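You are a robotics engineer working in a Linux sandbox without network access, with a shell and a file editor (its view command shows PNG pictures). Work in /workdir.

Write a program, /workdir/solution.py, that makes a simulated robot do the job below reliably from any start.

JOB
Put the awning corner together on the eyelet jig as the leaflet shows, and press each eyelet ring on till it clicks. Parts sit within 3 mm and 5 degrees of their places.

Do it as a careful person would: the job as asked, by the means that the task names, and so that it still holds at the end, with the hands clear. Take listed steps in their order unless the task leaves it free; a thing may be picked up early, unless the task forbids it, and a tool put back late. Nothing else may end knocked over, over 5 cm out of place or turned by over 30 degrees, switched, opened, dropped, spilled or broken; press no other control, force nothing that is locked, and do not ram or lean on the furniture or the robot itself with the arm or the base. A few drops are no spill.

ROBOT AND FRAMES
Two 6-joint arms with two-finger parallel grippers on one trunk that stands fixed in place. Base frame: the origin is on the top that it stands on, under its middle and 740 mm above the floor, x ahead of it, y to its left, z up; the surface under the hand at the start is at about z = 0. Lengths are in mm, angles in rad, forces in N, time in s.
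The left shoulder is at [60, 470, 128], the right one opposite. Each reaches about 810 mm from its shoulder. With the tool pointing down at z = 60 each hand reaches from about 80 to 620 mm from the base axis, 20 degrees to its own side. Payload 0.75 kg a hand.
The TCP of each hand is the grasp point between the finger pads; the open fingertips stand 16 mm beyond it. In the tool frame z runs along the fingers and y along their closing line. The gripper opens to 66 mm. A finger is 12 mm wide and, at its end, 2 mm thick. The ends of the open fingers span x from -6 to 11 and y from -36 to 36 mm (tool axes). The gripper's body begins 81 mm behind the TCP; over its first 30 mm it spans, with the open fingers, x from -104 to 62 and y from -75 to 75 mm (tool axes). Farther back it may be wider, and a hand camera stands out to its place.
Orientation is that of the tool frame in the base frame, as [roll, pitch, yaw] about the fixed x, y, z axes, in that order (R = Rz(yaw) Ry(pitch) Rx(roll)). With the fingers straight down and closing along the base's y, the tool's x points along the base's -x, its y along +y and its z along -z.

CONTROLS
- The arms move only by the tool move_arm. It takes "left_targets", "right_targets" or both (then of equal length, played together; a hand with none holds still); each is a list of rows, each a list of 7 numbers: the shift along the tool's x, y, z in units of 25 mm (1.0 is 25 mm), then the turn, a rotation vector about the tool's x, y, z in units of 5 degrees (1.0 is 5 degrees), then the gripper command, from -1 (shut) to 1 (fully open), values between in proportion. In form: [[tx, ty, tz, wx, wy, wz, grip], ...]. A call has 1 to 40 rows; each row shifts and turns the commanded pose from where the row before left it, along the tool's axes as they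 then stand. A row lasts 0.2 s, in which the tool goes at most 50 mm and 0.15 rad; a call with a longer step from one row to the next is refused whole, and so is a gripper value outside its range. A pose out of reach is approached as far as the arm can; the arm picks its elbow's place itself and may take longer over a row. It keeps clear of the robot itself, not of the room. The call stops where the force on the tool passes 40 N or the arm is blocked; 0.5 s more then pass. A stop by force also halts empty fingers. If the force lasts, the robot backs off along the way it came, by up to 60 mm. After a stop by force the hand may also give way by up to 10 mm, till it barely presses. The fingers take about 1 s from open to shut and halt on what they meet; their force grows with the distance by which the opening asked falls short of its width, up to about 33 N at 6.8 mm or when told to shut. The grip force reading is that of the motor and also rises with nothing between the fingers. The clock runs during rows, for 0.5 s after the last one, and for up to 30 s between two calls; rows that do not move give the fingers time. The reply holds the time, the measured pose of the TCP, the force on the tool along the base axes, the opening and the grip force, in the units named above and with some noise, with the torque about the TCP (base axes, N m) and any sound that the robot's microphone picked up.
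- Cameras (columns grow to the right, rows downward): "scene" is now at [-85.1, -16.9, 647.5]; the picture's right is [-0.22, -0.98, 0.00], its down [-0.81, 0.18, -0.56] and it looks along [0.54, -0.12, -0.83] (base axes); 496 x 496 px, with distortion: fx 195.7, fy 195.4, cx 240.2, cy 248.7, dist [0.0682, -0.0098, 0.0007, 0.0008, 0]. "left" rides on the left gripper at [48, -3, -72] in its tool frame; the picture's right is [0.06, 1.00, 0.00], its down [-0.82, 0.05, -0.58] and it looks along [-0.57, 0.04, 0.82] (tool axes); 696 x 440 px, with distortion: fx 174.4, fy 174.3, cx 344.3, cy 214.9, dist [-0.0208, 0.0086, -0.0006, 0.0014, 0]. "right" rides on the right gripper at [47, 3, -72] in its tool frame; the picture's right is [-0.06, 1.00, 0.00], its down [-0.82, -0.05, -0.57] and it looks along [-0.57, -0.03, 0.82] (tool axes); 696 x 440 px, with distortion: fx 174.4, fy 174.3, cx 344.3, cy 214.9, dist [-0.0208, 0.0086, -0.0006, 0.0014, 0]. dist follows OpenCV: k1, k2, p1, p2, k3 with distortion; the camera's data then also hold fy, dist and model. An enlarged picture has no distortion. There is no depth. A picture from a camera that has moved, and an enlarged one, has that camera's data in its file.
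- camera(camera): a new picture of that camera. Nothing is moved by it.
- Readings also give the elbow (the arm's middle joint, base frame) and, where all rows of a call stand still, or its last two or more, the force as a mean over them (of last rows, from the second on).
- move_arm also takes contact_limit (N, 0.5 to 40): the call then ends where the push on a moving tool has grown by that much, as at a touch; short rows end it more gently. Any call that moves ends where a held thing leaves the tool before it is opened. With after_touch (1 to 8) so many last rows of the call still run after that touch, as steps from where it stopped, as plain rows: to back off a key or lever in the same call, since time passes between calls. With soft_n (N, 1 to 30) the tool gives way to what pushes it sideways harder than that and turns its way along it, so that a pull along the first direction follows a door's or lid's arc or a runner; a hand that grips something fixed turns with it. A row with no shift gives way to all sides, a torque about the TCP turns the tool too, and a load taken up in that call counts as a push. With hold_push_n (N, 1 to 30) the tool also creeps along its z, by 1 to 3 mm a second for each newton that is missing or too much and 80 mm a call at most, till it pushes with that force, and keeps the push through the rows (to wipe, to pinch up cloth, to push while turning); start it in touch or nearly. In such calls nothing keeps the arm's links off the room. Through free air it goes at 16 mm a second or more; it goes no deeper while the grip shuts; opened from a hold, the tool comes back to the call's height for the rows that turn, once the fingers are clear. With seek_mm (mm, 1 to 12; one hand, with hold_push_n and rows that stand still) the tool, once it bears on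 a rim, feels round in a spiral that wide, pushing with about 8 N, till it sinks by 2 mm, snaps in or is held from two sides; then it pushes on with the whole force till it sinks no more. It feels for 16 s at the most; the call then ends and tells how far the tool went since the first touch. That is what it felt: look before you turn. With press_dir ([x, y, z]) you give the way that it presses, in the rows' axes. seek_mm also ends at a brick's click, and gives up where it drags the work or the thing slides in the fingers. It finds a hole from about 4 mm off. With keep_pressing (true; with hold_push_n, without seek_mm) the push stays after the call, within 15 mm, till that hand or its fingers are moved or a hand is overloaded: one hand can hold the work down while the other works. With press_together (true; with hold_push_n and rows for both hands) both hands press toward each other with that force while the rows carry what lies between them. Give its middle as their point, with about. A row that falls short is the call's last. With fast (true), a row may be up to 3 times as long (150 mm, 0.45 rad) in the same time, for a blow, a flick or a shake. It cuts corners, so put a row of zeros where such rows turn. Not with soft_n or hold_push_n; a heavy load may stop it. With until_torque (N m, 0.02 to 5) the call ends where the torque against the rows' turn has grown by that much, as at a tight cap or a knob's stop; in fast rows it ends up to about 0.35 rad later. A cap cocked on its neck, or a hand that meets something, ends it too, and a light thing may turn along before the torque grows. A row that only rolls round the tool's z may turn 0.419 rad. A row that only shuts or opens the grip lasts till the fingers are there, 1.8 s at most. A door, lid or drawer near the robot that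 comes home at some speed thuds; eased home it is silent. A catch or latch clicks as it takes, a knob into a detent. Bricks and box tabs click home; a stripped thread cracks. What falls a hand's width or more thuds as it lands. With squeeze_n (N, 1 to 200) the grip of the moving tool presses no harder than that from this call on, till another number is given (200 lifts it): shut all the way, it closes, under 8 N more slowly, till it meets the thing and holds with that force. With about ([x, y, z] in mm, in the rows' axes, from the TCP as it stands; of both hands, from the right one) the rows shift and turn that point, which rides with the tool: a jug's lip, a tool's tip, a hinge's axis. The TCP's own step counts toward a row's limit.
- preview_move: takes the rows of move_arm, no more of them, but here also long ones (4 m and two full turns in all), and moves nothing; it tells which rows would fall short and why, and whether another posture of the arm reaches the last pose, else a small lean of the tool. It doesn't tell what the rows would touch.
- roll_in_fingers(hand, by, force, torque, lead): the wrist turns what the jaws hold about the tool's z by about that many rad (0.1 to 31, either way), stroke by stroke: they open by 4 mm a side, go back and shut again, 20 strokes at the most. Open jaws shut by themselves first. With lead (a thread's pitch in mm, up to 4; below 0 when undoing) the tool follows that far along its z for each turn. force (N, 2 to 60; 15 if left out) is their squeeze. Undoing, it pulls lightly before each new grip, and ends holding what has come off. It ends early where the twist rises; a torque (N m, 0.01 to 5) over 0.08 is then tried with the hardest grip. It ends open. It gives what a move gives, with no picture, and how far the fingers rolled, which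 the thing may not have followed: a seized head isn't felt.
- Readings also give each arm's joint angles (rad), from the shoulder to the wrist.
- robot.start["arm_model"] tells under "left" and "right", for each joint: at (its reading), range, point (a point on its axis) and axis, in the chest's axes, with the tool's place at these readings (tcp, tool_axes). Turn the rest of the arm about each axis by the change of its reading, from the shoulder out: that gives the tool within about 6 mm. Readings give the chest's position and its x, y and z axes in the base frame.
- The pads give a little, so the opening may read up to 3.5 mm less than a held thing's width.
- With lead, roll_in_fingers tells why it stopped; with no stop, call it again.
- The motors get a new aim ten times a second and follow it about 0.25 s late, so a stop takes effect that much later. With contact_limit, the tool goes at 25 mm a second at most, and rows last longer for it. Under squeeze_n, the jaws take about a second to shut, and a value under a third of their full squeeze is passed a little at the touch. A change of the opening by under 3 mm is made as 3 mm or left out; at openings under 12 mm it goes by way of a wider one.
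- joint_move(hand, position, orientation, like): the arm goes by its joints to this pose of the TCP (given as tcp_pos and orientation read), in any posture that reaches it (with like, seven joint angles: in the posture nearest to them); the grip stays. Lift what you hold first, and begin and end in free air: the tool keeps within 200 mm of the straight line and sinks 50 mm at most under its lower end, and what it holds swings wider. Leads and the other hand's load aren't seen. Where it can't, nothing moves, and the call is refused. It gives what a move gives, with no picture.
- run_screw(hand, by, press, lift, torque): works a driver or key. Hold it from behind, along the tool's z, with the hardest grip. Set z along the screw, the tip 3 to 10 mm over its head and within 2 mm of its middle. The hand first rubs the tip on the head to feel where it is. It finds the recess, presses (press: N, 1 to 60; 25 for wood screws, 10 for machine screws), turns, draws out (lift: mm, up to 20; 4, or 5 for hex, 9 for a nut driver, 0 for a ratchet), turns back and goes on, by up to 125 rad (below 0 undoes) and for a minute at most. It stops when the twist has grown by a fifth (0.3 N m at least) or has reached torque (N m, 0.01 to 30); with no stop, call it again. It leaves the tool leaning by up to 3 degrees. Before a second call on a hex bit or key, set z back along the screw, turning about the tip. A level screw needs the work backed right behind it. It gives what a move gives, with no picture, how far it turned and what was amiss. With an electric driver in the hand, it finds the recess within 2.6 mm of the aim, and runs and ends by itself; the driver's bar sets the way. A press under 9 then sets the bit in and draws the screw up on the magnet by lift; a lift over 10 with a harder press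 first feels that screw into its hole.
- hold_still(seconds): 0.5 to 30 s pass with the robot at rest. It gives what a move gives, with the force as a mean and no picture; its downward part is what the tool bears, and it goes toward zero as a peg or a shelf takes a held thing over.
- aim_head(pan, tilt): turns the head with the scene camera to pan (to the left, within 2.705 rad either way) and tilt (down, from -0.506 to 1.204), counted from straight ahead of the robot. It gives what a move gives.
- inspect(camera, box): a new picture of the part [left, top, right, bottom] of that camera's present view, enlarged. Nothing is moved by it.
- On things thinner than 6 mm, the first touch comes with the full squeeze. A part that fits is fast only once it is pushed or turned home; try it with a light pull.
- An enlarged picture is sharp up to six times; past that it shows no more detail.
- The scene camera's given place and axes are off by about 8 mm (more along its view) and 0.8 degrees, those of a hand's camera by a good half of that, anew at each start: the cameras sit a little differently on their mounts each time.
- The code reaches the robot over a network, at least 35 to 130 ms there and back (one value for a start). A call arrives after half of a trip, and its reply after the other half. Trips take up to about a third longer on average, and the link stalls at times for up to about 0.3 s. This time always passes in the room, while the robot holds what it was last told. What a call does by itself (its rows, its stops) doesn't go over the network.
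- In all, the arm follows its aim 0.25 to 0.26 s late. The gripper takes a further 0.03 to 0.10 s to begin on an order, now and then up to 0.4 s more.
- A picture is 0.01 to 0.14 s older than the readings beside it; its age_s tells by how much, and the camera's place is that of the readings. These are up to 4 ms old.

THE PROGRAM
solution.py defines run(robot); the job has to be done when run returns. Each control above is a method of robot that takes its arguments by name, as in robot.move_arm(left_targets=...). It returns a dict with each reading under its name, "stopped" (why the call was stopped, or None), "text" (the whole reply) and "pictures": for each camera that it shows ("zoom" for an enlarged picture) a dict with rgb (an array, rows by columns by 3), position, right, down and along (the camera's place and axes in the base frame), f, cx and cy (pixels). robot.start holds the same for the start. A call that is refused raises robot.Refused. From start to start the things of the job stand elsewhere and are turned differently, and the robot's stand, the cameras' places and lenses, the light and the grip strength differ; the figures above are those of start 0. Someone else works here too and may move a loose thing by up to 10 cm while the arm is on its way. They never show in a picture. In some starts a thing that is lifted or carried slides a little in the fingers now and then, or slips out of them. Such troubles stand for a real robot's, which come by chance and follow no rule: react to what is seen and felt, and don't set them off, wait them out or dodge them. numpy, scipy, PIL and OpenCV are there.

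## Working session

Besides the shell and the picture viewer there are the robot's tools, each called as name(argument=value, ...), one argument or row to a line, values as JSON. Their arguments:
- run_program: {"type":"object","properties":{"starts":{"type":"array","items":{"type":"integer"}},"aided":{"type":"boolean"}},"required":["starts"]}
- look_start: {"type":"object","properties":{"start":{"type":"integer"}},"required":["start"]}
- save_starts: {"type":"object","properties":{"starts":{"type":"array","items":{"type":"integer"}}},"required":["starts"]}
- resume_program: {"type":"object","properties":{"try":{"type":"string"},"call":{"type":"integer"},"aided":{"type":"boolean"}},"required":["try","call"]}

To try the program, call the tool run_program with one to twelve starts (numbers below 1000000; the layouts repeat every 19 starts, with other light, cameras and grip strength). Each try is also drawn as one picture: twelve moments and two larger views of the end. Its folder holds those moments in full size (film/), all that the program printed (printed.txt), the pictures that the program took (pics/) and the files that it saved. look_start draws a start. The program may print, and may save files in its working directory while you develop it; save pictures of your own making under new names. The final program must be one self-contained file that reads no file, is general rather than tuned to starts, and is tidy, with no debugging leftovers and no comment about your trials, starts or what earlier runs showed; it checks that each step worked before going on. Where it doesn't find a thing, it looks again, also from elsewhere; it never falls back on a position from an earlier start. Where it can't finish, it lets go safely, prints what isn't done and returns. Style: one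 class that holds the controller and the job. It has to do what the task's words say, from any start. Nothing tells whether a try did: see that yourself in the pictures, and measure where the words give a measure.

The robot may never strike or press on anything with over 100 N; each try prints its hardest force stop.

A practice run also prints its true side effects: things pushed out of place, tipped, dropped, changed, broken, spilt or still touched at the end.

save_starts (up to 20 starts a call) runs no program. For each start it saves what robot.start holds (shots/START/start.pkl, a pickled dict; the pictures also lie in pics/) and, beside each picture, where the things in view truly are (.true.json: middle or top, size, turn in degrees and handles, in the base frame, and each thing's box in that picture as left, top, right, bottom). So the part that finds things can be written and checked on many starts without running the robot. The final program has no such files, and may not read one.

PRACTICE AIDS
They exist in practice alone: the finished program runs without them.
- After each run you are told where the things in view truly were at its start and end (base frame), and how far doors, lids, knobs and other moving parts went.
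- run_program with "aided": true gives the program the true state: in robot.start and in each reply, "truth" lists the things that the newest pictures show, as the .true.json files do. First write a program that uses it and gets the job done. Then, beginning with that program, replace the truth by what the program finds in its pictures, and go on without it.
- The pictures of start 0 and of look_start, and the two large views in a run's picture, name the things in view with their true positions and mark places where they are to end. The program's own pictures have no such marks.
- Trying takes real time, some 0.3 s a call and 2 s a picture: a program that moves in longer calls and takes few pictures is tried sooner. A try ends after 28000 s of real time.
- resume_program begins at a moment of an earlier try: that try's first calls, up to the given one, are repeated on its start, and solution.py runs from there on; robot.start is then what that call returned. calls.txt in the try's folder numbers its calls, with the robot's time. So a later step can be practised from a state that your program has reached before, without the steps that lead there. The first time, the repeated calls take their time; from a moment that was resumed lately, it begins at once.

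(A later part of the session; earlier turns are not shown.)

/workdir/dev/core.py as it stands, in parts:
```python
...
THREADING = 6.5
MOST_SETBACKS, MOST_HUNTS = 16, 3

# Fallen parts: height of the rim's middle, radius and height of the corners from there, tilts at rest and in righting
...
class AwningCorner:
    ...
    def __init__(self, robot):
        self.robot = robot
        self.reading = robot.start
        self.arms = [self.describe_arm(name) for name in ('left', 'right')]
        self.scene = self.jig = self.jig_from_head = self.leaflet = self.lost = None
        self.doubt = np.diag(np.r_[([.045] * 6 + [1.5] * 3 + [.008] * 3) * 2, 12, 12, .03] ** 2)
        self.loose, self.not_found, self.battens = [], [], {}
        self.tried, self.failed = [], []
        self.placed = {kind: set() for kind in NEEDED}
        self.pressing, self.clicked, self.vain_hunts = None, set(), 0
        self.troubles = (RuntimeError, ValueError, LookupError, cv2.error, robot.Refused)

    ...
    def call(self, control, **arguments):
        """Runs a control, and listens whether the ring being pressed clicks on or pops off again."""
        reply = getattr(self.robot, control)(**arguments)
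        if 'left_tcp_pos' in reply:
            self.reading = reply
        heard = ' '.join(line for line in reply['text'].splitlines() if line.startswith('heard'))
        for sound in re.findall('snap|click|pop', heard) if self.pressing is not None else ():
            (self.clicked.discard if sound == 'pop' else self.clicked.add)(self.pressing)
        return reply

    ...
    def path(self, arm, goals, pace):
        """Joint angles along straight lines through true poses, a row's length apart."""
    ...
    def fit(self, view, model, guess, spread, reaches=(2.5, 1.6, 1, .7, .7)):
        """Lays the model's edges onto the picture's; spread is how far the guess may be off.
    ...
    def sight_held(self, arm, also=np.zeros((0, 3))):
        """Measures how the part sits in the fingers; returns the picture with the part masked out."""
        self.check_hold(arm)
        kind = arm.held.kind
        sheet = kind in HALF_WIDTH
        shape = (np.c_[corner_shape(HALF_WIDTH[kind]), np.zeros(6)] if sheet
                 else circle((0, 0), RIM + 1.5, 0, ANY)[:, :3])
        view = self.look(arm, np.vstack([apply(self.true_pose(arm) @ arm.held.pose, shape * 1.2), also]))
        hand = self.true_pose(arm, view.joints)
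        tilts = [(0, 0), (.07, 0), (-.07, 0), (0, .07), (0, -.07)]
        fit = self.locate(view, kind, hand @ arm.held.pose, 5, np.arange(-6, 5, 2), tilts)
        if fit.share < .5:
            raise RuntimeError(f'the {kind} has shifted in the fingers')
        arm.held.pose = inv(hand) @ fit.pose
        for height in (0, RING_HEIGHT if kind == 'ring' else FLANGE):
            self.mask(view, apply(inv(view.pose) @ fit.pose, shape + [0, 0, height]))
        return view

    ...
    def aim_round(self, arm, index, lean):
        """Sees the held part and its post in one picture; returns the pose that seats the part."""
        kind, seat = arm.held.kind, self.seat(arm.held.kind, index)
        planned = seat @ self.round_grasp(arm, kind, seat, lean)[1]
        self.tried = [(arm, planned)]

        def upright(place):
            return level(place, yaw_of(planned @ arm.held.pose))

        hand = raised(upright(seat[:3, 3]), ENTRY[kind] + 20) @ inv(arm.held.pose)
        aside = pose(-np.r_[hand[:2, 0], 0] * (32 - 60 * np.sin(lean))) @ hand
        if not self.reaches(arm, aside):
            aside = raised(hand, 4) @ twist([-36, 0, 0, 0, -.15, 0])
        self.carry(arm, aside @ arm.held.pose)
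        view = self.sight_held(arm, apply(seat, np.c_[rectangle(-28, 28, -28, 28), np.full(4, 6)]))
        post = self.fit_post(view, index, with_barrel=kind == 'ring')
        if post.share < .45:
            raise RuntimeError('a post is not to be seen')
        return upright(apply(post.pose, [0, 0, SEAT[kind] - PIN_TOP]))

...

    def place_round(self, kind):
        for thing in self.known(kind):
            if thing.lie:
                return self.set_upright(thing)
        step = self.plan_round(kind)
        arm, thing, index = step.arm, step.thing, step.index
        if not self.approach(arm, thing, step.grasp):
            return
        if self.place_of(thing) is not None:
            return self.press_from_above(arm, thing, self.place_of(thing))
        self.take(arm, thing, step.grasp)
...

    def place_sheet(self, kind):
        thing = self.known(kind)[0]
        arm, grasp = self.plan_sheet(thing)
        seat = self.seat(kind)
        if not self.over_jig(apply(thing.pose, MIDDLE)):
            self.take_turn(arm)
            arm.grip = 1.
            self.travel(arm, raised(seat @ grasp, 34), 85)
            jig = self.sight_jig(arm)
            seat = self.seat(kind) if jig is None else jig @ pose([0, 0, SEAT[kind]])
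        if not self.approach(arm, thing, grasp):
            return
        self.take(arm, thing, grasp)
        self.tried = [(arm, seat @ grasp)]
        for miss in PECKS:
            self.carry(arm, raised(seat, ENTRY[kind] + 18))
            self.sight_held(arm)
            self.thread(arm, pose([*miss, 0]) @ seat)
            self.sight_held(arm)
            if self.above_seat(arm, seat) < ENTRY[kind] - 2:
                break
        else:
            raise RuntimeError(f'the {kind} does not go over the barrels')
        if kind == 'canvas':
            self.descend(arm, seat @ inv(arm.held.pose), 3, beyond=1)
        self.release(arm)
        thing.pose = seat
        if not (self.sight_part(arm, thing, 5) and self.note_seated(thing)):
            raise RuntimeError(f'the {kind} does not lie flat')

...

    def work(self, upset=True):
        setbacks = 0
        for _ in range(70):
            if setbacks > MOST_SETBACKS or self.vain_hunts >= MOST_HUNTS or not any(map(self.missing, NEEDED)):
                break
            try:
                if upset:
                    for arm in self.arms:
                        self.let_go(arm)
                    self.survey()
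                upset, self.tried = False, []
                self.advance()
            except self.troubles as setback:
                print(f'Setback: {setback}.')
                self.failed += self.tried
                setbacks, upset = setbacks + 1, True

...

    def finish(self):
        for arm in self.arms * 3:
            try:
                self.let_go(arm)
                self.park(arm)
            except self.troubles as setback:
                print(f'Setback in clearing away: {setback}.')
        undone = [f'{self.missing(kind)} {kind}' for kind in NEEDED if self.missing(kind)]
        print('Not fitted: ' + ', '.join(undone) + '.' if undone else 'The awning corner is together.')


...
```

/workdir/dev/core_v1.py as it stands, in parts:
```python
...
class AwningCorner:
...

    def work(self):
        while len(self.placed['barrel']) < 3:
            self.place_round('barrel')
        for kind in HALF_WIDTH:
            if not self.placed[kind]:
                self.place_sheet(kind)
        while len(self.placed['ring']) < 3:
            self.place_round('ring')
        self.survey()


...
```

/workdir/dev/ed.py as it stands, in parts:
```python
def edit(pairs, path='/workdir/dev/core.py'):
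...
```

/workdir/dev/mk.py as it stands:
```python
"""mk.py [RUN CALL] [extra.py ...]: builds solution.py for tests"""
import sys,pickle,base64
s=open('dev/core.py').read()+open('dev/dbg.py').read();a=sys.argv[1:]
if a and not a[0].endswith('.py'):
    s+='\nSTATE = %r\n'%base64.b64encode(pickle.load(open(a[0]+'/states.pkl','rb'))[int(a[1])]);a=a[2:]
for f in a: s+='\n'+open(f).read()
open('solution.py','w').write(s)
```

View /workdir/dev/a.png

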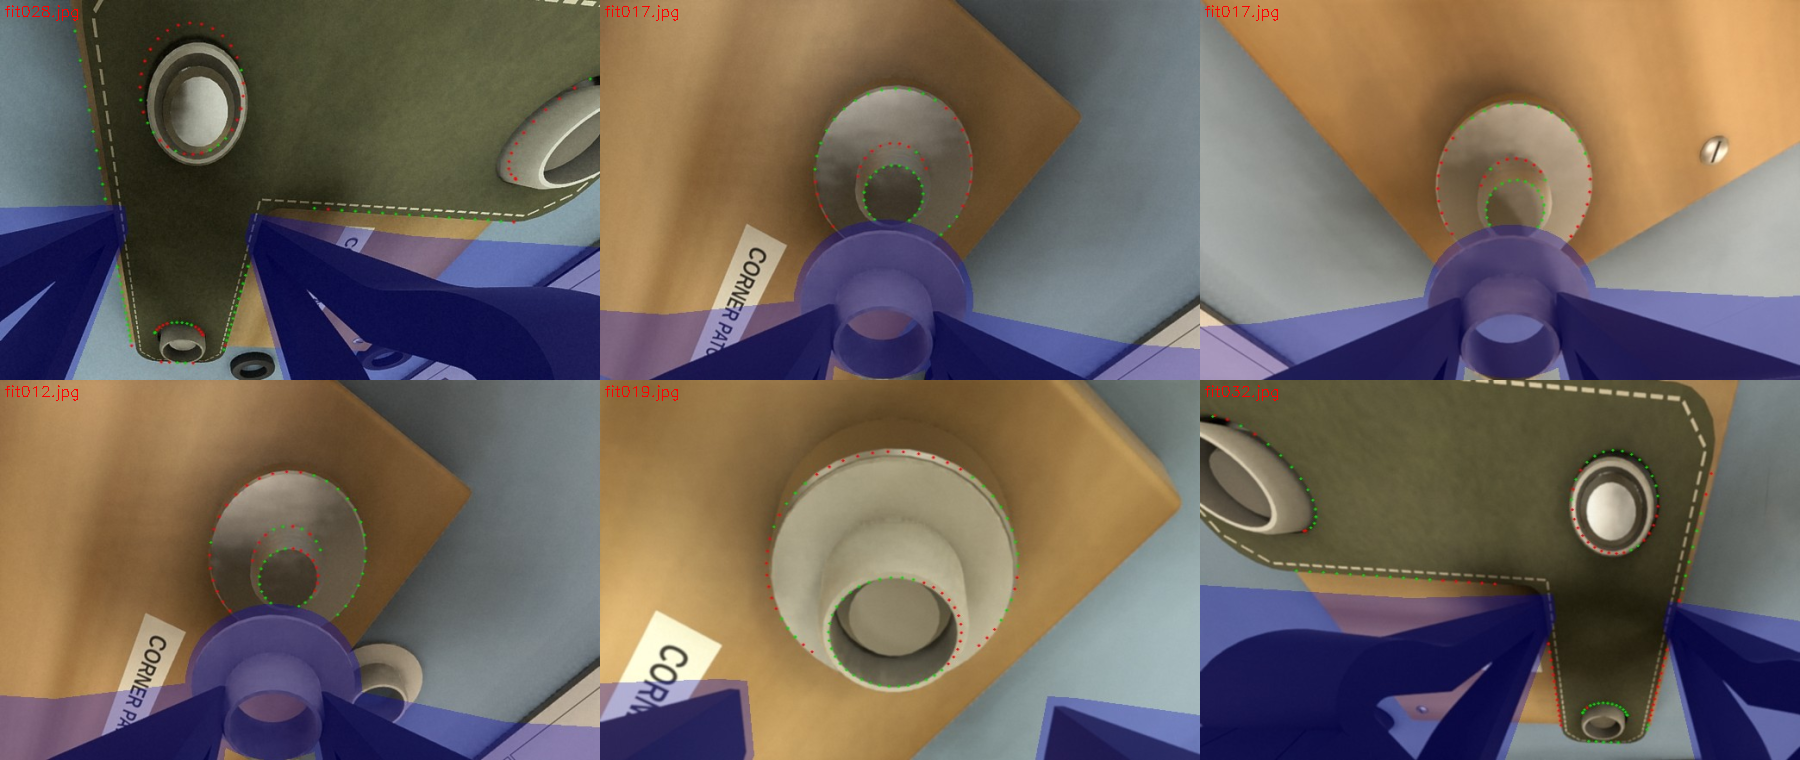

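```bash
cd /workdir; python3 - <<'E'
import sys
sys.path.insert(0,'/workdir/dev'); from ed import edit
edit([
("""        if fit.share < .5:
            raise RuntimeError(f'the {kind} has shifted""", """        if fit.share < .42:
            raise RuntimeError(f'the {kind} has shifted"""),
("""        if post.share < .45:""", """        if post.share < .4:"""),
("""        for sound in re.findall('snap|click|pop', heard) if self.pressing is not None else ():
            (self.clicked.discard if sound == 'pop' else self.clicked.add)(self.pressing)
""", """        for sound in re.findall('snap|click|pop', heard):
            if sound == 'pop':
                self.clicked.discard(self.pressing)
            elif self.pressing is not None:
                self.clicked.add(self.pressing)
"""),
("""        self.pressing, self.clicked, self.vain_hunts = None, set(), 0
""", """        self.pressing, self.clicked = None, set()      # the post being worked at; those whose rings are fast
        self.vain_hunts = 0
"""),
("""    def work(self, upset=True):
        setbacks = 0
""", """    def work(self, upset=True):
        \"\"\"Goes on till all is fitted; after a setback it frees the hands and maps the table anew.\"\"\"
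        setbacks = 0
"""),
("""    def place_round(self, kind):
""", """    def place_round(self, kind):
        \"\"\"Puts one barrel or ring on its post, or brings it a step nearer to that.\"\"\"
"""),
("""    def place_sheet(self, kind):
""", """    def place_sheet(self, kind):
        \"\"\"Lays the canvas or the leather over the three barrels.\"\"\"
"""),
("""    def finish(self):
""", """    def finish(self):
        \"\"\"Takes the hands clear and tells what is not done.\"\"\"
"""),
("""        for _ in range(70):
""", """        for _ in range(MOST_STEPS):
"""),
("""MOST_SETBACKS, MOST_HUNTS = 16, 3
""", """MOST_STEPS, MOST_SETBACKS, MOST_HUNTS = 70, 16, 3
"""),
])
E
awk 'length>120{print FILENAME": "FNR": "length}' dev/core.py; grep -n -i -E "start [0-9]|trial|debug|TODO|open\(|truth|pickle" dev/core.py; sed -n '/def place_round/,$p' dev/core.py
```

```text
    def place_round(self, kind):
        """Puts one barrel or ring on its post, or brings it a step nearer to that."""
        for thing in self.known(kind):
            if thing.lie:
                return self.set_upright(thing)
        step = self.plan_round(kind)
        arm, thing, index = step.arm, step.thing, step.index
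        if not self.approach(arm, thing, step.grasp):
            return
        if self.place_of(thing) is not None:
            return self.press_from_above(arm, thing, self.place_of(thing))
        self.take(arm, thing, step.grasp)
        if index is None:
            spot = self.free_spot(self.arms, kind)
            hand = spot @ self.round_grasp(arm, kind, spot, step.lean, thing)[1]
            return self.set_down(arm, level(spot[:3, 3], yaw_of(hand @ arm.held.pose)))
        self.pressing = index if kind == 'ring' else None
        for miss in PECKS:
            seat = self.aim_round(arm, index, step.lean)
            self.thread(arm, pose([*miss, 0]) @ seat)
            self.press(arm, [10])
            if self.pressing in self.clicked or self.above_seat(arm, seat) < ENTRY[kind] - 3.5:
                break
        else:
            raise RuntimeError(f'the {kind} does not go onto its post')
        if kind == 'ring' and index not in self.clicked:
            self.press(arm, range(16, 32, 4))
        self.release(arm)
        thing.pose = seat
        if not self.sight_part(arm, thing, 5) or self.place_of(thing) != index:
            thing.pose, self.lost = seat, seat[:3, 3]
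            if self.pressing not in self.clicked:
                raise RuntimeError(f'the {kind} does not sit on its post')
        if kind == 'ring':
            return self.press_from_above(arm, thing, index)
        self.note_placed(thing, index)

    def place_sheet(self, kind):
        """Lays the canvas or the leather over the three barrels."""
        thing = self.known(kind)[0]
        arm, grasp = self.plan_sheet(thing)
        seat = self.seat(kind)
        if not self.over_jig(apply(thing.pose, MIDDLE)):
            self.take_turn(arm)
            arm.grip = 1.
            self.travel(arm, raised(seat @ grasp, 34), 85)
            jig = self.sight_jig(arm)
            seat = self.seat(kind) if jig is None else jig @ pose([0, 0, SEAT[kind]])
        if not self.approach(arm, thing, grasp):
            return
        self.take(arm, thing, grasp)
        self.tried = [(arm, seat @ grasp)]
        for miss in PECKS:
            self.carry(arm, raised(seat, ENTRY[kind] + 18))
            self.sight_held(arm)
            self.thread(arm, pose([*miss, 0]) @ seat)
            self.sight_held(arm)
            if self.above_seat(arm, seat) < ENTRY[kind] - 2:
                break
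        else:
            raise RuntimeError(f'the {kind} does not go over the barrels')
        if kind == 'canvas':
            self.descend(arm, seat @ inv(arm.held.pose), 3, beyond=1)
        self.release(arm)
        thing.pose = seat
        if not (self.sight_part(arm, thing, 5) and self.note_seated(thing)):
            raise RuntimeError(f'the {kind} does not lie flat')

    # ---------------------------------------------------------------- the job

    def let_go(self, arm):
        """Puts back what the hand holds, failing that on a free place; or notes where it was lost."""
        if arm.held and self.holds(arm):
            kind, place, arm.held.source = arm.held.kind, arm.held.source, None
            if place is None or kind not in HALF_WIDTH and self.over_jig(place[:3, 3]):
                place = self.free_spot([arm], kind, yaw_of(self.true_pose(arm) @ arm.held.pose))
            self.set_down(arm, place)
        elif arm.held:
            self.lost = self.true_pose(arm)[:3, 3]
            self.release(arm)

    def advance(self):
        """Does the next thing that the job needs."""
        if self.jig is None:
            self.survey_closely()
            if self.jig is None:
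                raise RuntimeError('the jig is not to be seen')
        for arm in self.arms:
            if not arm.calibrated:
                self.calibrate_arm(arm)
                if all(arm.calibrated for arm in self.arms):
                    self.leaflet = None
                    self.survey()
                return
        kind = next(kind for kind in NEEDED if self.missing(kind))
        if len(self.known(kind)) < (1 if self.vain_hunts else self.missing(kind)):
            self.hunt(kind)
        if self.known(kind):
            (self.place_sheet if kind in HALF_WIDTH else self.place_round)(kind)
        elif self.missing(kind):
            raise RuntimeError(f'no {kind} in sight')

    def work(self, upset=True):
        """Goes on till all is fitted; after a setback it frees the hands and maps the table anew."""
        setbacks = 0
        for _ in range(MOST_STEPS):
            if setbacks > MOST_SETBACKS or self.vain_hunts >= MOST_HUNTS or not any(map(self.missing, NEEDED)):
                break
            try:
                if upset:
                    for arm in self.arms:
                        self.let_go(arm)
                    self.survey()
                upset, self.tried = False, []
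                self.advance()
            except self.troubles as setback:
                print(f'Setback: {setback}.')
                self.failed += self.tried
                setbacks, upset = setbacks + 1, True

    def run(self):
        for arm in self.arms:
            self.anchor(arm)
        self.work()
        self.finish()

    def finish(self):
        """Takes the hands clear and tells what is not done."""
        for arm in self.arms * 3:
            try:
                self.let_go(arm)
                self.park(arm)
            except self.troubles as setback:
                print(f'Setback in clearing away: {setback}.')
        undone = [f'{self.missing(kind)} {kind}' for kind in NEEDED if self.missing(kind)]
        print('Not fitted: ' + ', '.join(undone) + '.' if undone else 'The awning corner is together.')


def run(robot):
    AwningCorner(robot).run()
```

```bash
cd /workdir; python3 - <<'E'
import sys
sys.path.insert(0,'/workdir/dev'); from ed import edit
edit([("    def work(self, upset=True):\n", "    def work(self):\n"), ("        setbacks = 0\n", "        setbacks, upset = 0, True\n")])
edit([("s=open('dev/core.py').read()+", "s=open('dev/core.py').read().replace('def work(self):','def work(self, upset=True):').replace('setbacks, upset = 0, True','setbacks = 0')+")], 'dev/mk.py')
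E
cp dev/core.py dev/core_v9.py; cp dev/core.py solution.py; python3 -c "import ast;ast.parse(open('solution.py').read())"
```

```text
(no output)
```

run_program(
  starts=[104,105,106,107,108,109,110,111,112,113,114,115],
)

```text
start 104: the program ran to its end; ended at 378 s after 233 calls; force stops 0; side effects: none; picture: runs/041_start104/film.png
truly, at the start (base frame, mm): canvas corner patch middle [348.0, 243.0, 16.0], turned -96.0 degrees; leather wear strip middle [349.0, -351.0, 16.0], turned -88.0 degrees; eyelet barrel middle [94.0, 38.0, 9.0], turned -132.0 degrees; eyelet barrel middle [341.0, 90.0, 9.0], turned 165.0 degrees; eyelet barrel middle [413.0, 55.0, 9.0], turned 115.0 degrees; eyelet ring middle [412.0, -207.0, 4.0], turned -113.0 degrees; eyelet ring middle [284.0, -216.0, 4.0], turned -48.0 degrees; eyelet ring middle [408.0, -22.0, 4.0], turned -90.0 degrees; batten rest middle [349.0, 242.0, 7.0], turned -96.0 degrees; leaflet middle [561.0, -50.0, 133.0], turned -90.0 degrees; batten rest middle [351.0, -352.0, 7.0], turned -88.0 degrees
truly, at the end (base frame, mm): canvas corner patch middle [267.0, -50.0, 34.0], turned -90.0 degrees; leather wear strip middle [267.0, -51.0, 37.0], turned -90.0 degrees; eyelet barrel middle [212.0, -105.0, 39.0], turned -85.0 degrees; eyelet barrel middle [212.0, 4.0, 39.0], turned 144.0 degrees; eyelet barrel middle [322.0, 5.0, 39.0], turned 55.0 degrees; eyelet ring middle [212.0, 4.0, 43.0], turned -40.0 degrees; eyelet ring middle [212.0, -105.0, 43.0], turned -32.0 degrees; eyelet ring middle [322.0, 5.0, 43.0], turned -37.0 degrees; batten rest middle [350.0, -353.0, 7.0], turned -88.0 degrees; batten rest middle [349.0, 242.0, 7.0], turned -96.0 degrees
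The awning corner is together.

start 105: the program ran to its end; ended at 372 s after 242 calls; force stops 0; side effects: none; picture: runs/041_start105/film.png
truly, at the start (base frame, mm): canvas corner patch middle [247.0, 264.0, 16.0], turned -86.0 degrees; leather wear strip middle [405.0, -399.0, 16.0], turned -56.0 degrees; eyelet barrel middle [151.0, 34.0, 9.0], turned 73.0 degrees; eyelet barrel middle [453.0, 75.0, 9.0], turned -8.0 degrees; eyelet barrel middle [237.0, -199.0, 9.0], turned 155.0 degrees; eyelet ring middle [104.0, -98.0, 4.0], turned 85.0 degrees; eyelet ring middle [218.0, -323.0, 4.0], turned -13.0 degrees; eyelet ring middle [434.0, -193.0, 4.0], turned -50.0 degrees; batten rest middle [407.0, -400.0, 7.0], turned -56.0 degrees; leaflet middle [605.0, -20.0, 133.0], turned -90.0 degrees; batten rest middle [249.0, 263.0, 7.0], turned -86.0 degrees
truly, at the end (base frame, mm): canvas corner patch middle [316.0, -50.0, 34.0], turned -90.0 degrees; leather wear strip middle [316.0, -49.0, 37.0], turned -90.0 degrees; eyelet barrel middle [262.0, 5.0, 39.0], turned 92.0 degrees; eyelet barrel middle [372.0, 5.0, 39.0], turned -71.0 degrees; eyelet barrel middle [262.0, -105.0, 39.0], turned 165.0 degrees; eyelet ring middle [262.0, 5.0, 43.0], turned 94.0 degrees; eyelet ring middle [262.0, -105.0, 43.0], turned 16.0 degrees; eyelet ring middle [372.0, 5.0, 43.0], turned -49.0 degrees; batten rest middle [407.0, -400.0, 7.0], turned -56.0 degrees; batten rest middle [249.0, 263.0, 7.0], turned -86.0 degrees
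The awning corner is together.

start 106: the program ran to its end; ended at 388 s after 241 calls; force stops 0; side effects: none; picture: runs/041_start106/film.png
truly, at the start (base frame, mm): canvas corner patch middle [369.0, 268.0, 16.0], turned -76.0 degrees; leather wear strip middle [387.0, -376.0, 16.0], turned -75.0 degrees; eyelet barrel middle [130.0, 41.0, 9.0], turned -48.0 degrees; eyelet barrel middle [428.0, 94.0, 9.0], turned 42.0 degrees; eyelet barrel middle [339.0, 125.0, 9.0], turned 6.0 degrees; eyelet ring middle [273.0, -221.0, 4.0], turned -114.0 degrees; eyelet ring middle [171.0, -65.0, 4.0], turned -159.0 degrees; eyelet ring middle [478.0, -214.0, 4.0], turned -103.0 degrees; batten rest middle [371.0, 267.0, 7.0], turned -76.0 degrees; leaflet middle [590.0, 75.0, 133.0], turned -88.0 degrees; batten rest middle [389.0, -377.0, 7.0], turned -75.0 degrees
truly, at the end (base frame, mm): canvas corner patch middle [317.0, -50.0, 34.0], turned -91.0 degrees; leather wear strip middle [317.0, -50.0, 37.0], turned -91.0 degrees; eyelet barrel middle [262.0, -105.0, 39.0], turned -42.0 degrees; eyelet barrel middle [372.0, 5.0, 39.0], turned -14.0 degrees; eyelet barrel middle [262.0, 5.0, 39.0], turned -14.0 degrees; eyelet ring middle [262.0, -105.0, 43.0], turned -103.0 degrees; eyelet ring middle [262.0, 5.0, 43.0], turned -156.0 degrees; eyelet ring middle [372.0, 5.0, 43.0], turned -148.0 degrees; batten rest middle [388.0, -378.0, 7.0], turned -75.0 degrees; batten rest middle [371.0, 267.0, 7.0], turned -76.0 degrees
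The awning corner is together.

start 107: the program ran to its end; ended at 400 s after 256 calls; force stops 0; side effects: none; picture: runs/041_start107/film.png
truly, at the start (base frame, mm): canvas corner patch middle [349.0, 213.0, 16.0], turned -92.0 degrees; leather wear strip middle [269.0, -456.0, 16.0], turned -87.0 degrees; eyelet barrel middle [389.0, 58.0, 9.0], turned -51.0 degrees; eyelet barrel middle [204.0, 153.0, 9.0], turned 140.0 degrees; eyelet barrel middle [410.0, -26.0, 9.0], turned -178.0 degrees; eyelet ring middle [138.0, -263.0, 4.0], turned 105.0 degrees; eyelet ring middle [401.0, -113.0, 4.0], turned -41.0 degrees; eyelet ring middle [298.0, -268.0, 4.0], turned 93.0 degrees; batten rest middle [350.0, 211.0, 7.0], turned -92.0 degrees; leaflet middle [549.0, -152.0, 133.0], turned -90.0 degrees; batten rest middle [271.0, -457.0, 7.0], turned -87.0 degrees
truly, at the end (base frame, mm): canvas corner patch middle [267.0, -100.0, 34.0], turned -90.0 degrees; leather wear strip middle [267.0, -100.0, 37.0], turned -90.0 degrees; eyelet barrel middle [322.0, -45.0, 39.0], turned -105.0 degrees; eyelet barrel middle [212.0, -45.0, 39.0], turned 128.0 degrees; eyelet barrel middle [212.0, -155.0, 39.0], turned -125.0 degrees; eyelet ring middle [212.0, -45.0, 43.0], turned 153.0 degrees; eyelet ring middle [322.0, -45.0, 43.0], turned -164.0 degrees; eyelet ring middle [212.0, -155.0, 43.0], turned 116.0 degrees; batten rest middle [270.0, -458.0, 7.0], turned -87.0 degrees; batten rest middle [350.0, 213.0, 7.0], turned -92.0 degrees
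Setback: the right arm fell short (stopped in row 5 (right hand): the held thing left the tool; the commanded pose is now the measured one).
The awning corner is together.

start 108: the program ran to its end; ended at 402 s after 256 calls; force stops 0; side effects: none; picture: runs/041_start108/film.png
truly, at the start (base frame, mm): canvas corner patch middle [385.0, 295.0, 16.0], turned -112.0 degrees; leather wear strip middle [292.0, -406.0, 16.0], turned -115.0 degrees; eyelet barrel middle [471.0, 9.0, 9.0], turned 90.0 degrees; eyelet barrel middle [326.0, 105.0, 9.0], turned -6.0 degrees; eyelet barrel middle [145.0, 12.0, 9.0], turned -9.0 degrees; eyelet ring middle [279.0, -248.0, 4.0], turned -85.0 degrees; eyelet ring middle [449.0, -201.0, 4.0], turned 122.0 degrees; eyelet ring middle [448.0, 127.0, 4.0], turned 80.0 degrees; batten rest middle [385.0, 293.0, 7.0], turned -112.0 degrees; leaflet middle [611.0, -50.0, 133.0], turned -90.0 degrees; batten rest middle [293.0, -408.0, 7.0], turned -115.0 degrees
truly, at the end (base frame, mm): canvas corner patch middle [318.0, -50.0, 34.0], turned -90.0 degrees; leather wear strip middle [317.0, -50.0, 37.0], turned -90.0 degrees; eyelet barrel middle [372.0, 6.0, 39.0], turned 31.0 degrees; eyelet barrel middle [262.0, 5.0, 39.0], turned -30.0 degrees; eyelet barrel middle [262.0, -105.0, 39.0], turned -42.0 degrees; eyelet ring middle [262.0, -105.0, 43.0], turned -71.0 degrees; eyelet ring middle [372.0, 6.0, 43.0], turned -179.0 degrees; eyelet ring middle [262.0, 5.0, 43.0], turned -172.0 degrees; batten rest middle [293.0, -408.0, 7.0], turned -115.0 degrees; batten rest middle [384.0, 294.0, 7.0], turned -112.0 degrees
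Setback: the left arm fell short (stopped in row 5 (left hand): the held thing left the tool; the commanded pose is now the measured one).
The awning corner is together.

start 109: the program ran to its end; ended at 370 s after 232 calls; force stops 0; side effects: none; picture: runs/041_start109/film.png
truly, at the start (base frame, mm): canvas corner patch middle [274.0, 315.0, 16.0], turned -109.0 degrees; leather wear strip middle [259.0, -354.0, 16.0], turned -54.0 degrees; eyelet barrel middle [138.0, 141.0, 9.0], turned -175.0 degrees; eyelet barrel middle [259.0, 129.0, 9.0], turned -164.0 degrees; eyelet barrel middle [3.0, 152.0, 9.0], turned 6.0 degrees; eyelet ring middle [366.0, -46.0, 4.0], turned -16.0 degrees; eyelet ring middle [337.0, 121.0, 4.0], turned 69.0 degrees; eyelet ring middle [311.0, -187.0, 4.0], turned 36.0 degrees; batten rest middle [261.0, -354.0, 7.0], turned -54.0 degrees; batten rest middle [275.0, 313.0, 7.0], turned -109.0 degrees
truly, at the end (base frame, mm): canvas corner patch middle [218.0, 1.0, 34.0], turned -90.0 degrees; leather wear strip middle [218.0, 0.0, 37.0], turned -90.0 degrees; eyelet barrel middle [163.0, 55.0, 39.0], turned 179.0 degrees; eyelet barrel middle [273.0, 55.0, 39.0], turned -145.0 degrees; eyelet barrel middle [163.0, -55.0, 39.0], turned 112.0 degrees; eyelet ring middle [163.0, 55.0, 43.0], turned -114.0 degrees; eyelet ring middle [273.0, 55.0, 43.0], turned 95.0 degrees; eyelet ring middle [163.0, -55.0, 43.0], turned 52.0 degrees; batten rest middle [261.0, -355.0, 7.0], turned -54.0 degrees; batten rest middle [275.0, 313.0, 7.0], turned -109.0 degrees
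The awning corner is together.

start 110: the program ran to its end; ended at 391 s after 244 calls; force stops 0; side effects: none; picture: runs/041_start110/film.png
truly, at the start (base frame, mm): canvas corner patch middle [381.0, 203.0, 16.0], turned -78.0 degrees; leather wear strip middle [435.0, -411.0, 16.0], turned -93.0 degrees; eyelet barrel middle [240.0, 123.0, 9.0], turned 100.0 degrees; eyelet barrel middle [155.0, -57.0, 9.0], turned -81.0 degrees; eyelet barrel middle [336.0, 47.0, 9.0], turned -101.0 degrees; eyelet ring middle [457.0, -277.0, 4.0], turned 78.0 degrees; eyelet ring middle [193.0, -285.0, 4.0], turned 25.0 degrees; eyelet ring middle [469.0, -170.0, 4.0], turned 15.0 degrees; batten rest middle [382.0, 202.0, 7.0], turned -78.0 degrees; leaflet middle [611.0, -100.0, 133.0], turned -90.0 degrees; batten rest middle [436.0, -413.0, 7.0], turned -93.0 degrees
truly, at the end (base frame, mm): canvas corner patch middle [317.0, -99.0, 34.0], turned -90.0 degrees; leather wear strip middle [316.0, -100.0, 37.0], turned -90.0 degrees; eyelet barrel middle [262.0, -45.0, 39.0], turned 88.0 degrees; eyelet barrel middle [262.0, -155.0, 39.0], turned -103.0 degrees; eyelet barrel middle [372.0, -45.0, 39.0], turned -111.0 degrees; eyelet ring middle [262.0, -45.0, 43.0], turned 139.0 degrees; eyelet ring middle [262.0, -155.0, 43.0], turned 28.0 degrees; eyelet ring middle [372.0, -45.0, 43.0], turned 69.0 degrees; batten rest middle [436.0, -413.0, 7.0], turned -93.0 degrees; batten rest middle [383.0, 202.0, 7.0], turned -78.0 degrees
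The awning corner is together.

start 111: the program ran to its end; ended at 371 s after 220 calls; force stops 0; side effects: none; picture: runs/041_start111/film.png
truly, at the start (base frame, mm): canvas corner patch middle [236.0, 259.0, 16.0], turned -108.0 degrees; leather wear strip middle [312.0, -445.0, 16.0], turned -84.0 degrees; eyelet barrel middle [413.0, -235.0, 9.0], turned 168.0 degrees; eyelet barrel middle [382.0, 93.0, 9.0], turned 151.0 degrees; eyelet barrel middle [244.0, 79.0, 9.0], turned -34.0 degrees; eyelet ring middle [416.0, -116.0, 4.0], turned -40.0 degrees; eyelet ring middle [24.0, -169.0, 4.0], turned -71.0 degrees; eyelet ring middle [340.0, -261.0, 4.0], turned -177.0 degrees; leaflet middle [561.0, -100.0, 133.0], turned -90.0 degrees; batten rest middle [237.0, 257.0, 7.0], turned -108.0 degrees; batten rest middle [314.0, -446.0, 7.0], turned -84.0 degrees
truly, at the end (base frame, mm): canvas corner patch middle [267.0, -100.0, 34.0], turned -90.0 degrees; leather wear strip middle [267.0, -100.0, 37.0], turned -90.0 degrees; eyelet barrel middle [212.0, -155.0, 39.0], turned -134.0 degrees; eyelet barrel middle [322.0, -45.0, 39.0], turned 173.0 degrees; eyelet barrel middle [212.0, -45.0, 39.0], turned -46.0 degrees; eyelet ring middle [322.0, -45.0, 43.0], turned -159.0 degrees; eyelet ring middle [212.0, -45.0, 43.0], turned -36.0 degrees; eyelet ring middle [212.0, -155.0, 43.0], turned -164.0 degrees; batten rest middle [314.0, -447.0, 7.0], turned -84.0 degrees; batten rest middle [236.0, 258.0, 7.0], turned -108.0 degrees
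The awning corner is together.

start 112: the program ran to its end; ended at 378 s after 243 calls; force stops 0; side effects: none; picture: runs/041_start112/film.png
truly, at the start (base frame, mm): canvas corner patch middle [404.0, 238.0, 16.0], turned -88.0 degrees; leather wear strip middle [295.0, -460.0, 16.0], turned -77.0 degrees; eyelet barrel middle [82.0, -64.0, 9.0], turned -103.0 degrees; eyelet barrel middle [209.0, 122.0, 9.0], turned -117.0 degrees; eyelet barrel middle [312.0, 63.0, 9.0], turned 70.0 degrees; eyelet ring middle [148.0, -299.0, 4.0], turned 45.0 degrees; eyelet ring middle [370.0, -270.0, 4.0], turned 114.0 degrees; eyelet ring middle [404.0, -182.0, 4.0], turned 177.0 degrees; leaflet middle [566.0, -118.0, 133.0], turned -91.0 degrees; batten rest middle [405.0, 236.0, 7.0], turned -88.0 degrees; batten rest middle [297.0, -462.0, 7.0], turned -77.0 degrees
truly, at the end (base frame, mm): canvas corner patch middle [266.0, -99.0, 34.0], turned -90.0 degrees; leather wear strip middle [266.0, -99.0, 37.0], turned -90.0 degrees; eyelet barrel middle [212.0, -155.0, 39.0], turned -10.0 degrees; eyelet barrel middle [212.0, -45.0, 39.0], turned -124.0 degrees; eyelet barrel middle [322.0, -45.0, 39.0], turned 65.0 degrees; eyelet ring middle [212.0, -155.0, 43.0], turned 47.0 degrees; eyelet ring middle [212.0, -45.0, 43.0], turned 128.0 degrees; eyelet ring middle [322.0, -45.0, 43.0], turned 65.0 degrees; batten rest middle [297.0, -462.0, 7.0], turned -77.0 degrees; batten rest middle [405.0, 237.0, 7.0], turned -87.0 degrees
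The awning corner is together.

start 113: the program ran to its end; ended at 390 s after 232 calls; force stops 0; side effects: none; picture: runs/041_start113/film.png
truly, at the start (base frame, mm): canvas corner patch middle [201.0, 216.0, 16.0], turned -65.0 degrees; leather wear strip middle [339.0, -458.0, 16.0], turned -96.0 degrees; eyelet barrel middle [382.0, 105.0, 9.0], turned 130.0 degrees; eyelet barrel middle [77.0, -73.0, 9.0], turned -79.0 degrees; eyelet barrel middle [389.0, -80.0, 9.0], turned -123.0 degrees; eyelet ring middle [89.0, -233.0, 4.0], turned 17.0 degrees; eyelet ring middle [394.0, -209.0, 4.0], turned -122.0 degrees; eyelet ring middle [257.0, -243.0, 4.0], turned 105.0 degrees; batten rest middle [203.0, 215.0, 7.0], turned -65.0 degrees; leaflet middle [560.0, -21.0, 133.0], turned -88.0 degrees; batten rest middle [340.0, -459.0, 7.0], turned -96.0 degrees
truly, at the end (base frame, mm): canvas corner patch middle [266.0, -100.0, 34.0], turned -90.0 degrees; leather wear strip middle [266.0, -101.0, 37.0], turned -90.0 degrees; eyelet barrel middle [322.0, -45.0, 39.0], turned 148.0 degrees; eyelet barrel middle [212.0, -45.0, 39.0], turned -122.0 degrees; eyelet barrel middle [212.0, -155.0, 39.0], turned 114.0 degrees; eyelet ring middle [212.0, -45.0, 43.0], turned 0.0 degrees; eyelet ring middle [322.0, -45.0, 43.0], turned 130.0 degrees; eyelet ring middle [212.0, -155.0, 43.0], turned 119.0 degrees; batten rest middle [340.0, -459.0, 7.0], turned -96.0 degrees; batten rest middle [203.0, 216.0, 7.0], turned -65.0 degrees
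The awning corner is together.

start 114: the program ran to its end; ended at 409 s after 255 calls; force stops 0; side effects: none; picture: runs/041_start114/film.png
truly, at the start (base frame, mm): canvas corner patch middle [412.0, 246.0, 16.0], turned -100.0 degrees; leather wear strip middle [358.0, -451.0, 16.0], turned -113.0 degrees; eyelet barrel middle [187.0, 42.0, 9.0], turned -84.0 degrees; eyelet barrel middle [442.0, -221.0, 9.0], turned -40.0 degrees; eyelet barrel middle [150.0, 110.0, 9.0], turned 86.0 degrees; eyelet ring middle [315.0, -279.0, 4.0], turned 66.0 degrees; eyelet ring middle [434.0, 103.0, 4.0], turned -65.0 degrees; eyelet ring middle [155.0, -297.0, 4.0], turned 30.0 degrees; leaflet middle [611.0, -100.0, 133.0], turned -90.0 degrees; batten rest middle [413.0, 244.0, 7.0], turned -100.0 degrees; batten rest middle [359.0, -453.0, 7.0], turned -113.0 degrees
truly, at the end (base frame, mm): canvas corner patch middle [318.0, -99.0, 34.0], turned -90.0 degrees; leather wear strip middle [317.0, -100.0, 37.0], turned -90.0 degrees; eyelet barrel middle [373.0, -45.0, 39.0], turned -109.0 degrees; eyelet barrel middle [262.0, -154.0, 39.0], turned -78.0 degrees; eyelet barrel middle [262.0, -45.0, 39.0], turned 82.0 degrees; eyelet ring middle [373.0, -45.0, 43.0], turned 58.0 degrees; eyelet ring middle [262.0, -45.0, 43.0], turned -51.0 degrees; eyelet ring middle [262.0, -154.0, 43.0], turned 25.0 degrees; batten rest middle [358.0, -453.0, 7.0], turned -113.0 degrees; batten rest middle [413.0, 244.0, 7.0], turned -100.0 degrees
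Setback: the ring is not where it was.
The awning corner is together.

start 115: the program ran to its end; ended at 380 s after 231 calls; force stops 0; side effects: none; picture: runs/041_start115/film.png
truly, at the start (base frame, mm): canvas corner patch middle [254.0, 259.0, 16.0], turned -92.0 degrees; leather wear strip middle [490.0, -355.0, 16.0], turned -99.0 degrees; eyelet barrel middle [460.0, -60.0, 9.0], turned 17.0 degrees; eyelet barrel middle [327.0, 96.0, 9.0], turned -59.0 degrees; eyelet barrel middle [436.0, 27.0, 9.0], turned -164.0 degrees; eyelet ring middle [114.0, -33.0, 4.0], turned 27.0 degrees; eyelet ring middle [327.0, -363.0, 4.0], turned -45.0 degrees; eyelet ring middle [388.0, -212.0, 4.0], turned -173.0 degrees; leaflet middle [607.0, 24.0, 133.0], turned -91.0 degrees; batten rest middle [256.0, 257.0, 7.0], turned -92.0 degrees; batten rest middle [491.0, -357.0, 7.0], turned -99.0 degrees
truly, at the end (base frame, mm): canvas corner patch middle [318.0, -49.0, 34.0], turned -90.0 degrees; leather wear strip middle [318.0, -49.0, 37.0], turned -90.0 degrees; eyelet barrel middle [262.0, -105.0, 39.0], turned 79.0 degrees; eyelet barrel middle [263.0, 5.0, 39.0], turned -75.0 degrees; eyelet barrel middle [372.0, 5.0, 39.0], turned 136.0 degrees; eyelet ring middle [263.0, 5.0, 43.0], turned -26.0 degrees; eyelet ring middle [262.0, -105.0, 43.0], turned -12.0 degrees; eyelet ring middle [372.0, 5.0, 43.0], turned -154.0 degrees; batten rest middle [256.0, 257.0, 7.0], turned -92.0 degrees; batten rest middle [491.0, -357.0, 7.0], turned -99.0 degrees
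Setback: the ring is not where it was.
The awning corner is together.
```

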